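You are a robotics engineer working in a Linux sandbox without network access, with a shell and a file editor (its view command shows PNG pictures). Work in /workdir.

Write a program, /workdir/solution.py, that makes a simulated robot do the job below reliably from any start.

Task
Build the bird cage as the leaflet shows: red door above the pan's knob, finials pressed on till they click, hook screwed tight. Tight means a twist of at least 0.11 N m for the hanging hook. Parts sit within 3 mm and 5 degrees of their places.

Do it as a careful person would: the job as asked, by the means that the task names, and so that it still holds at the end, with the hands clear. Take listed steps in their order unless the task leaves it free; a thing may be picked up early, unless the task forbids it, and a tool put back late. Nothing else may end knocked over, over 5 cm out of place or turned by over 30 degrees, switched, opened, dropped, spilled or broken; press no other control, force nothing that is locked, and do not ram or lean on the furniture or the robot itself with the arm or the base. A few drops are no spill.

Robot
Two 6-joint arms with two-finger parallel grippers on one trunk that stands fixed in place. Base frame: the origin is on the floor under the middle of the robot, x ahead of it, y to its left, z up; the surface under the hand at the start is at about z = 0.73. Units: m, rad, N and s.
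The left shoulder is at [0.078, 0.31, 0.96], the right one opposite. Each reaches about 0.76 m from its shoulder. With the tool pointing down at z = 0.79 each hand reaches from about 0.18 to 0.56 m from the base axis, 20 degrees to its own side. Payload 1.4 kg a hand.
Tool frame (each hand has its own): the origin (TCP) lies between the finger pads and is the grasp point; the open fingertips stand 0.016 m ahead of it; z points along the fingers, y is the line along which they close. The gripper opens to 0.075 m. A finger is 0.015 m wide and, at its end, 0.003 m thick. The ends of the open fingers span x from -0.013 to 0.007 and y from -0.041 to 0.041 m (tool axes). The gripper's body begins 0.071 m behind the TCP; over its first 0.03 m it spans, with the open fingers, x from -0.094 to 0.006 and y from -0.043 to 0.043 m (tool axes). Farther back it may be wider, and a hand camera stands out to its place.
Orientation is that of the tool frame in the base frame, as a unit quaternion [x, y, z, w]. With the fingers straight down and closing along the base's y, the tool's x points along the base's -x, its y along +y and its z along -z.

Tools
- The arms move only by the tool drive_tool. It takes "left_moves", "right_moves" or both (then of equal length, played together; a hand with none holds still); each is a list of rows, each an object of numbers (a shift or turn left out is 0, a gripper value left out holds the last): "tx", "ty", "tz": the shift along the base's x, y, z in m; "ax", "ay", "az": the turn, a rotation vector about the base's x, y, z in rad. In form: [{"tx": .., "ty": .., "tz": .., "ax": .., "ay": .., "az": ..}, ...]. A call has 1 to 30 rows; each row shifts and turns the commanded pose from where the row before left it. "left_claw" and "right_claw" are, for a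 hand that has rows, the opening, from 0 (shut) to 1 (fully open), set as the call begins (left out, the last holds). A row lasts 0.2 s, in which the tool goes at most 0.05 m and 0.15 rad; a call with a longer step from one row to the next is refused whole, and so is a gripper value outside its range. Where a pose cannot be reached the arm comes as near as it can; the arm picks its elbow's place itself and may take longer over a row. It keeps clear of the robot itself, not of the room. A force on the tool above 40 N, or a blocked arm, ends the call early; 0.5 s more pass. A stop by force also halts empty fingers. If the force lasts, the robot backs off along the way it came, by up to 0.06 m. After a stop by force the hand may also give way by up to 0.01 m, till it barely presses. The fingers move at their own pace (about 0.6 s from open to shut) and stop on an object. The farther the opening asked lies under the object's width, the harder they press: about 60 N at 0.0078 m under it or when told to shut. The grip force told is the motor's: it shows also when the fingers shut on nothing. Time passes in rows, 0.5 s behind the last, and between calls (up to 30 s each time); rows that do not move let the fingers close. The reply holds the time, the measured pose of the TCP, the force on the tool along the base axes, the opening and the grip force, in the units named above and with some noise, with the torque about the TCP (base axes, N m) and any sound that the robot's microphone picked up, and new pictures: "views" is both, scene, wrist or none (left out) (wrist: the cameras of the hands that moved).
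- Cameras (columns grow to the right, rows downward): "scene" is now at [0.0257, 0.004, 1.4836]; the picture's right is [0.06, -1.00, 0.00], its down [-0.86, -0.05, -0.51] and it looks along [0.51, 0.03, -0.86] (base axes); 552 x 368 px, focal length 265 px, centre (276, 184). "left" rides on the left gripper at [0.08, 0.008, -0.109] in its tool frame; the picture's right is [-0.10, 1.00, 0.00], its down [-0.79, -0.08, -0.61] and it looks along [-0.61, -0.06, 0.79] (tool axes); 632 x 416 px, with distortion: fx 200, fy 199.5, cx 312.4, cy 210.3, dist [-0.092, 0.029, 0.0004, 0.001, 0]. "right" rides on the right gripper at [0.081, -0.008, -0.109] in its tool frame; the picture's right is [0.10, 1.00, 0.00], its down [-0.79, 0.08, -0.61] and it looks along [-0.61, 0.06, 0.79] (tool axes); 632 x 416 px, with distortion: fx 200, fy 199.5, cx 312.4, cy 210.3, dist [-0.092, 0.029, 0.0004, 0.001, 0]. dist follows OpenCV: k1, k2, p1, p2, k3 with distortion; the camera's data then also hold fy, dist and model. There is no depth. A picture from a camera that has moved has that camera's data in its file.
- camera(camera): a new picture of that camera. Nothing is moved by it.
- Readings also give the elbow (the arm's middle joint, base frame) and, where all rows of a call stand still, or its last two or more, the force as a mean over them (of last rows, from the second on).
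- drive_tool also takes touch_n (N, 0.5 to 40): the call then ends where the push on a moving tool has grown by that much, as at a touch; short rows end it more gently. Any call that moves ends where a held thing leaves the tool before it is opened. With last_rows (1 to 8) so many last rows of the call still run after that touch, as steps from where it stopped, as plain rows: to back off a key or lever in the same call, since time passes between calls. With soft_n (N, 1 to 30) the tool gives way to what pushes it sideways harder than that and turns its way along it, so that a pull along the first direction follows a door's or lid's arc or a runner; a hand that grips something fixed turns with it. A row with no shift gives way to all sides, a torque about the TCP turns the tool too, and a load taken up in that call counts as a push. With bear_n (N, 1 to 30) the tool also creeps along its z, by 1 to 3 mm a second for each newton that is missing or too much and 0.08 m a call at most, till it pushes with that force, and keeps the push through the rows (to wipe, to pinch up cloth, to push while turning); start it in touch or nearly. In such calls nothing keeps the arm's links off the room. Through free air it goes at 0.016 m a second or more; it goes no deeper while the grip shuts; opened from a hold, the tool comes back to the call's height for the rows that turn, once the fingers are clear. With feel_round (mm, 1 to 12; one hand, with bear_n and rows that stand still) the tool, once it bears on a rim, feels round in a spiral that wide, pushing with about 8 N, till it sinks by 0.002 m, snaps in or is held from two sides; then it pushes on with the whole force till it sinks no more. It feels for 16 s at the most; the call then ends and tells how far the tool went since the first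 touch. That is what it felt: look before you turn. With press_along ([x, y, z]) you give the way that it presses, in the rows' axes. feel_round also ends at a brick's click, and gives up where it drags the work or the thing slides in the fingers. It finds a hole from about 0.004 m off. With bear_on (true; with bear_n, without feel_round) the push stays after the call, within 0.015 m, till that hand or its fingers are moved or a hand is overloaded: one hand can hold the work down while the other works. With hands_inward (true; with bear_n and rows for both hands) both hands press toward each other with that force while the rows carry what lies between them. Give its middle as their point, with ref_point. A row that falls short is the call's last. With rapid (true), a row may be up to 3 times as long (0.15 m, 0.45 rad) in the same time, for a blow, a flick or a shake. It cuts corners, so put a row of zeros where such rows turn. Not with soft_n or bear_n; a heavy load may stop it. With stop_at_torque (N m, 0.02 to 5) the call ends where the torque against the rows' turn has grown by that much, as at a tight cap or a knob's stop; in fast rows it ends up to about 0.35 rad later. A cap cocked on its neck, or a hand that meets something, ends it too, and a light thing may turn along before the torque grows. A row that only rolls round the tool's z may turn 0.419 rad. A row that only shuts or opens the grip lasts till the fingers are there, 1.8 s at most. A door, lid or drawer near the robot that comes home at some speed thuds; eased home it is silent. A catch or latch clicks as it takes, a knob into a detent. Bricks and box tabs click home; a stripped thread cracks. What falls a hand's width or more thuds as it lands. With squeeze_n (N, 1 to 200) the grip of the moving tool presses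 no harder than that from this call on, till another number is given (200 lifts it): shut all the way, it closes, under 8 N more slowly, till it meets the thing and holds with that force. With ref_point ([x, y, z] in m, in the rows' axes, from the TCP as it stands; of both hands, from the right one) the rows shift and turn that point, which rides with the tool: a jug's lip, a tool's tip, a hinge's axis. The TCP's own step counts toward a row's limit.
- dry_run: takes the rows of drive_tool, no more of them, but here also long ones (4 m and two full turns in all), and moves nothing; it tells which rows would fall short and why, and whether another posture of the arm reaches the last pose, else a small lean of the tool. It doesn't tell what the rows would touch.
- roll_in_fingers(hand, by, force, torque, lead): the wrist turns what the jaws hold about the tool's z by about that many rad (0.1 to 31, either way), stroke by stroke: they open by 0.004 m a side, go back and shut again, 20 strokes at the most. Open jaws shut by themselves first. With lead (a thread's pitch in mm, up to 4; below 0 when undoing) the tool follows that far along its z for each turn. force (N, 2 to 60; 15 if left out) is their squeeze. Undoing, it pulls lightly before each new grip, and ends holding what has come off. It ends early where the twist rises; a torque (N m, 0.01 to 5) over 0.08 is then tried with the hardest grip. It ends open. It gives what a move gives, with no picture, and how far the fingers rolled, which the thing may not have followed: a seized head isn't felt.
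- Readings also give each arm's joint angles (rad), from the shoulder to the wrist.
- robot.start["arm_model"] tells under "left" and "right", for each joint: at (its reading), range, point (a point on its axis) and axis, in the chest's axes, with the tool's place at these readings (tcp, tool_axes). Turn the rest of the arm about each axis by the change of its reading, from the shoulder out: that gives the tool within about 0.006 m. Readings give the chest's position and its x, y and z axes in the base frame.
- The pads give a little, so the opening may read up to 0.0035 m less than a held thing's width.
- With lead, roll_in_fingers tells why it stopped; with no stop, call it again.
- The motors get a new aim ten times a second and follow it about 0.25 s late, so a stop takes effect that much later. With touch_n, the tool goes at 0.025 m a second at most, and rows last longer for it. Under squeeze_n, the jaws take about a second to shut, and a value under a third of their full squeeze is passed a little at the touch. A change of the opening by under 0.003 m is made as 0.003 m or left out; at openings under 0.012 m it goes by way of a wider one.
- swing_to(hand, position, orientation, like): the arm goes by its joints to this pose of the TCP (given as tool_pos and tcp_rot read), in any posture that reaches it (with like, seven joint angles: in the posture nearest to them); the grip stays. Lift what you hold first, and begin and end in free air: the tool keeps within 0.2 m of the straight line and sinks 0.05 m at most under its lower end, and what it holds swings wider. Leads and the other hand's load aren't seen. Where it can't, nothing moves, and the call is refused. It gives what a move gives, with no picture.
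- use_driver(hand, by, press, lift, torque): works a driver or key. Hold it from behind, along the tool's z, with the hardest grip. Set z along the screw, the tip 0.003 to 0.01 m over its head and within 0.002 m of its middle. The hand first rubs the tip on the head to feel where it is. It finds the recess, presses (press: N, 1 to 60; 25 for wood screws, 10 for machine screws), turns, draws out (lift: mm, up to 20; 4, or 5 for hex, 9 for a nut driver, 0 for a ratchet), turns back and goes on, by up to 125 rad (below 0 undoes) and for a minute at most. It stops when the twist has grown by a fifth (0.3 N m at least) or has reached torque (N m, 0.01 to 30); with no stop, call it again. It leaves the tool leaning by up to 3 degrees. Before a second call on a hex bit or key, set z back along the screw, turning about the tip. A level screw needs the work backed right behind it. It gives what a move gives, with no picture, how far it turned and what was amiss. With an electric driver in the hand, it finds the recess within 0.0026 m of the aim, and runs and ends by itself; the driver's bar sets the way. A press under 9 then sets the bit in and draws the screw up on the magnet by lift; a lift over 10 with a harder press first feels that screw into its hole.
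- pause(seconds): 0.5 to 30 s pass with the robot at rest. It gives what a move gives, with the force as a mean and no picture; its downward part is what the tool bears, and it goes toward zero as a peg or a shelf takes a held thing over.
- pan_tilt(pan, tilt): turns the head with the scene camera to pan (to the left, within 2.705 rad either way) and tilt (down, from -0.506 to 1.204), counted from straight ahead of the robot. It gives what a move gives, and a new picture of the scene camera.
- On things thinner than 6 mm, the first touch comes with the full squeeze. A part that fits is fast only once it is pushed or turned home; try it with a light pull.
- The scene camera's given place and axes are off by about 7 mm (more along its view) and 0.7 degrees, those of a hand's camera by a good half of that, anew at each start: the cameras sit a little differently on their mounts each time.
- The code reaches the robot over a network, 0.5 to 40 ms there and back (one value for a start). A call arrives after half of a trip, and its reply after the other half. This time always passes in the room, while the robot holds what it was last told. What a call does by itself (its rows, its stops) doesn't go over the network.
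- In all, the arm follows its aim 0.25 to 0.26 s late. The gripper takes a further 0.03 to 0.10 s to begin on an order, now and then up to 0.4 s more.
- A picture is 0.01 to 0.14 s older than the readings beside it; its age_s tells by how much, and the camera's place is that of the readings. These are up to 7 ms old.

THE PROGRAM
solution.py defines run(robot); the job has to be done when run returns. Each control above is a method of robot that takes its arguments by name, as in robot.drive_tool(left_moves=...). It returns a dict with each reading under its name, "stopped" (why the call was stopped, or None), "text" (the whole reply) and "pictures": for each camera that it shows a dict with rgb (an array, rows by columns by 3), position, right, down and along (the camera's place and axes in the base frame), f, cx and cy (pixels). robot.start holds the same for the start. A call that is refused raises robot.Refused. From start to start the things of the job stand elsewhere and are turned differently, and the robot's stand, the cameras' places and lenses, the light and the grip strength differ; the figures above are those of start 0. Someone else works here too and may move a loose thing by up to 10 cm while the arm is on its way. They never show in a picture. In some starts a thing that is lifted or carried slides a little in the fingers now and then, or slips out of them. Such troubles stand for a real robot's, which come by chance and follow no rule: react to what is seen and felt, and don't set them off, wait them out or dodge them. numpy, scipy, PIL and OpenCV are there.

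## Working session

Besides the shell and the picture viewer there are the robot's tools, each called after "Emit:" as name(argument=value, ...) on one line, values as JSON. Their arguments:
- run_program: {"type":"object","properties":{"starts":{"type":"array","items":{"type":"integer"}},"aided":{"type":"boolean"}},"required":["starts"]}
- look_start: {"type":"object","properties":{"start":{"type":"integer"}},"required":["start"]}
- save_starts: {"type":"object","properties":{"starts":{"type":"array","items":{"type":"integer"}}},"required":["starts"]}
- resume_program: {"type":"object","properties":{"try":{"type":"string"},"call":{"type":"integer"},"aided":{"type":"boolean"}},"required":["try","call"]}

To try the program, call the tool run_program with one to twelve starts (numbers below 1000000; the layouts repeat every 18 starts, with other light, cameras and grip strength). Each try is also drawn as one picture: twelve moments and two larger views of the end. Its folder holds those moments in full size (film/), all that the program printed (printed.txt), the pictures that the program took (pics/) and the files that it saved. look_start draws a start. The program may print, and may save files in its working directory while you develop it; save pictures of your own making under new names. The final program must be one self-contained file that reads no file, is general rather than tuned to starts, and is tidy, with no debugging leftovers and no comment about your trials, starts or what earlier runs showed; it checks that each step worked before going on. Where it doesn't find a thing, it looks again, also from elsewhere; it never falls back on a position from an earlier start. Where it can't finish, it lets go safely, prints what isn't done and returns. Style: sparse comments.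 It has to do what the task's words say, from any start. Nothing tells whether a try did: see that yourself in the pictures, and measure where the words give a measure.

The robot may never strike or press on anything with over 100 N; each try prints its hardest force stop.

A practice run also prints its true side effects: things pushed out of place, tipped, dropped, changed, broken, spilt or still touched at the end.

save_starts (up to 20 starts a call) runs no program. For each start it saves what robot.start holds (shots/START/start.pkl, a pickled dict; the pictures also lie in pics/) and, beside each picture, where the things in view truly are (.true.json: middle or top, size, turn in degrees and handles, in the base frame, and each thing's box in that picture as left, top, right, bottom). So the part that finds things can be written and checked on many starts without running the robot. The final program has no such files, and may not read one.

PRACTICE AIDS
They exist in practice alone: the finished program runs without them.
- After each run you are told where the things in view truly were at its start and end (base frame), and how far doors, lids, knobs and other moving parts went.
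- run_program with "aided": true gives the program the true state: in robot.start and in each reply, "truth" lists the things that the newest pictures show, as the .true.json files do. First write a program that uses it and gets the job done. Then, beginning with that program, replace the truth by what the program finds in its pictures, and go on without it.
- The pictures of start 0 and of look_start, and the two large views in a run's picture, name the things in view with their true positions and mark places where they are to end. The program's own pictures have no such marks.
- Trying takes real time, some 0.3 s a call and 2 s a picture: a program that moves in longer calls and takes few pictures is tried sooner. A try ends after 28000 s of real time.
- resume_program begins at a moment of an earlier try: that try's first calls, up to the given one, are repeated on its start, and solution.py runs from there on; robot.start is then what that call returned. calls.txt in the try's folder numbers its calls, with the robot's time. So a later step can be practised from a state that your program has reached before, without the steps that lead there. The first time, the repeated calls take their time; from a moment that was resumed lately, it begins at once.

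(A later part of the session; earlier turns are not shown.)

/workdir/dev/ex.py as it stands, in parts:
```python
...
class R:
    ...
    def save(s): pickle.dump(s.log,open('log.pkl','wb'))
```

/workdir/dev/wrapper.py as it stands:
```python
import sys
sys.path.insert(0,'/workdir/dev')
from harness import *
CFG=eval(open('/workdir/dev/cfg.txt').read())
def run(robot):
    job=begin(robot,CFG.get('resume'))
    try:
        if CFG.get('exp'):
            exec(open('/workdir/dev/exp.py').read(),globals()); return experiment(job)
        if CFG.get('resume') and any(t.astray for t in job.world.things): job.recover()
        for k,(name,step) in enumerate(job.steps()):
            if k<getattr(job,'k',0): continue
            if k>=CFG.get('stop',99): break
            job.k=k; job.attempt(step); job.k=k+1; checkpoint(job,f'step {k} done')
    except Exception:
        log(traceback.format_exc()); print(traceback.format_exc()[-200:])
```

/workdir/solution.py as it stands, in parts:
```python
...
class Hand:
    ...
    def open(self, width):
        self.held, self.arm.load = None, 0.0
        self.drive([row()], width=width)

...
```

```bash
cd /workdir && sed -i "s/^    for h in job.hands.values(): h.goal.*/&\n    print('widths',[a.width for a in job.world.arms.values()])\n    if 0.012<job.world.arms['right'].width<0.02: return print('still held')/" dev/exp.py && cp dev/wrapper.py solution.py && head -8 dev/exp.py
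```

```text
def experiment(job):
    job.rig.call('pause',seconds=0.5)
    for h in job.hands.values(): h.goal,h.lead=h.arm.q.copy(),np.zeros(6)
    print('widths',[a.width for a in job.world.arms.values()])
    if 0.012<job.world.arms['right'].width<0.02: return print('still held')
    job.park_both()
    B=job.one(BASE).pose
    sites=[(apply(B,(0,0.16,0)),0.25,70),(apply(B,(0.12,0.2,0)),0.25,50),(apply(B,(-0.12,0.2,0)),0.25,50),(np.array([0.62,-0.3,TABLE_Z]),0.3,40),
```

Emit:
resume_program(try="033_start119", call=592, aided=true)

```text
start 119: the program ran to its end; ended at 904 s after 22 calls; force stops 0; side effects: none; picture: runs/037_start119/film.png
truly, at the start (base frame, m): cage base middle [0.492, 0.08, 0.753], turned -90.0 degrees; sliding pan middle [0.307, 0.069, 0.739], turned 2.0 degrees; floor grate middle [0.313, -0.192, 0.739], turned -74.0 degrees; feed cup middle [0.566, -0.367, 0.745], turned -144.0 degrees; feed cup middle [0.377, -0.427, 0.745], turned -31.0 degrees; grooved post middle [0.264, 0.386, 0.832], turned -70.0 degrees; grooved post middle [0.282, 0.337, 0.832], turned -70.0 degrees; grooved post middle [0.3, 0.289, 0.832], turned -70.0 degrees; grooved post middle [0.319, 0.24, 0.832], turned -70.0 degrees; door panel middle [0.554, 0.506, 0.807], turned 12.0 degrees; plain long panel middle [0.564, 0.455, 0.807], turned 12.0 degrees; short panel middle [0.574, 0.41, 0.807], turned 12.0 degrees; short panel middle [0.584, 0.359, 0.807], turned 12.0 degrees; perch middle [0.481, 0.266, 0.751], turned -80.0 degrees; perch middle [0.488, 0.227, 0.751], turned -80.0 degrees; cage roof middle [0.502, -0.171, 0.759], turned -96.0 degrees
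truly, at the end (base frame, m): cage base middle [0.383, 0.048, 0.753], turned -75.0 degrees; sliding pan middle [0.359, 0.042, 0.747], turned -75.0 degrees; floor grate middle [0.384, 0.047, 0.776], turned -75.0 degrees; feed cup middle [0.373, 0.085, 0.79], turned -128.0 degrees; feed cup middle [0.394, 0.008, 0.79], turned 151.0 degrees; grooved post middle [0.293, 0.117, 0.84], turned 105.0 degrees; grooved post middle [0.339, -0.057, 0.84], turned 15.0 degrees; grooved post middle [0.428, 0.153, 0.84], turned -165.0 degrees; grooved post middle [0.474, -0.021, 0.84], turned -166.0 degrees; door panel middle [0.315, 0.031, 0.845], turned -75.0 degrees; plain long panel middle [0.451, 0.066, 0.845], turned -76.0 degrees; short panel middle [0.405, -0.033, 0.845], turned 15.0 degrees; short panel middle [0.362, 0.129, 0.845], turned -166.0 degrees; perch middle [0.411, 0.054, 0.867], turned -165.0 degrees; cage roof middle [0.383, 0.048, 0.945], turned -75.0 degrees; finial middle [0.291, -0.352, 0.753], turned -88.0 degrees
widths [0.0237, 0.0314]
546 [0.52, 0.09, 0.73] ['291, -352, 753]', '339, -57, 941]']
549 [0.59, -0.02, 0.73] []
552 [0.53, 0.22, 0.73] []
555 [0.62, -0.3, 0.73] []
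557 [0.45, -0.45, 0.73] []
559 [0.2, -0.1, 0.73] []
561 [0.39, -0.04, 0.79] []
564 [0.5, 0.3, 0.73] []
```

```bash
cd /workdir && cp dev/final_033.py solution.py; python3 - <<'EOF'
from PIL import Image, ImageDraw
import glob
fs=sorted(glob.glob('/workdir/runs/037_start119/pics/*.png'))[-9:]
W=Image.new('RGB',(3*632,3*416))
for k,f in enumerate(fs):
    im=Image.open(f).convert('RGB')
    if 'scene' not in f: im=im.rotate(180)
    ImageDraw.Draw(im).text((5,5),f.split('/')[-1],fill=(255,255,0)); W.paste(im,(632*(k%3),416*(k//3)))
W.save('/workdir/v/a.png'); print(fs)
EOF
```

```text
['/workdir/runs/037_start119/pics/644_scene.png', '/workdir/runs/037_start119/pics/648_left.png', '/workdir/runs/037_start119/pics/651_right.png', '/workdir/runs/037_start119/pics/654_left.png', '/workdir/runs/037_start119/pics/657_right.png', '/workdir/runs/037_start119/pics/659_right.png', '/workdir/runs/037_start119/pics/661_right.png', '/workdir/runs/037_start119/pics/663_right.png', '/workdir/runs/037_start119/pics/667_left.png']
```

```bash
cd /workdir && cat runs/035_start119/calls.txt | tail -10; tail -26 runs/037_start119/calls.txt | head -6; cut -c1-160 runs/037_start119/trace.txt | head -3; python3 - <<'EOF'
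from PIL import Image
a=Image.open('/workdir/runs/037_start119/pics/644_scene.png').crop((180,100,440,260)).resize((780,480),Image.LANCZOS)
b=Image.open('/workdir/runs/035_start119/pics/644_scene.png').crop((180,100,440,260)).resize((780,480),Image.LANCZOS)
W=Image.new('RGB',(1560,480)); W.paste(a,(0,0)); W.paste(b,(780,0)); W.save('/workdir/v/a.png')
EOF
```

```text
587 841.0 s camera
588 844.0 s drive_tool
589 844.0 s camera
590 844.1 s camera
591 846.6 s drive_tool
592 846.6 s camera
593 847.6 s pan_tilt
594 848.9 s pan_tilt
595 850.6 s pan_tilt
596 852.8 s pan_tilt
589 845.6 s drive_tool
590 847.3 s drive_tool
591 850.4 s drive_tool
592 851.4 s pan_tilt
593 852.9 s pause
594 854.2 s drive_tool
[543] pause r 0 {'seconds': 0.5} t 852.9 F [0.5, 0.3, 0.9] w 31.4
[544] drive_tool r 4  t 854.2 F [1.0, 0.4, 0.7] w 31.4
[545] drive_tool l 19 {'left_claw': 1.0} t 858.6 F [-0.9, 0.3, 0.0] w 75.1
```

View /workdir/v/a.png

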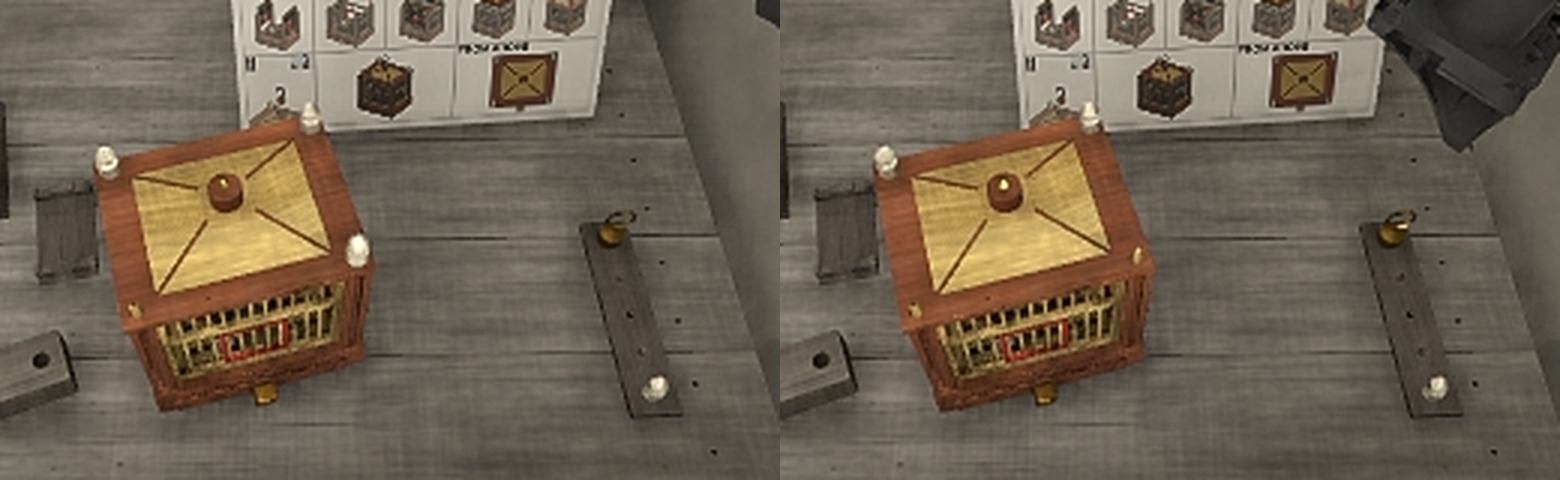

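```bash
cd /workdir && for s in 108 119; do cmp solution.py runs/033_start$s/solution.py && echo "identical to try $s"; done; python3 -c "
import importlib.util as u; s=u.spec_from_file_location('s','/workdir/solution.py'); m=u.module_from_spec(s); s.loader.exec_module(m); print(m.run)"; grep -nE "^(import|from) |pickle|/workdir|truth|np\.load|imread" solution.py; grep -c "print(" solution.py; for s in $(seq 108 119); do echo -n "$s: "; cut -c1-60 runs/033_start$s/printed.txt; done
```

```text
identical to try 108
identical to try 119
<function run at 0x7f252da3eac0>
1:import re
2:from collections import Counter
3:from contextlib import suppress
4:from copy import copy
5:from functools import cache, cached_property, partial
6:from itertools import islice, product
8:import cv2
9:import numpy as np
10:from scipy.ndimage import gaussian_filter1d
11:from scipy.sparse import coo_matrix
12:from scipy.sparse.csgraph import dijkstra
13:from scipy.spatial.distance import cdist
14:from scipy.spatial.transform import Rotation
2
108: The bird cage is built.
109: The bird cage is built.
110: The bird cage is built.
111: The bird cage is built.
112: The bird cage is built.
113: The bird cage is built.
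114: The bird cage is built.
115: The bird cage is built.
116: The bird cage is built.
117: The bird cage is built.
118: The bird cage is built.
119: Stopped: the finial is nowhere to be seen. Not done: finial 
```

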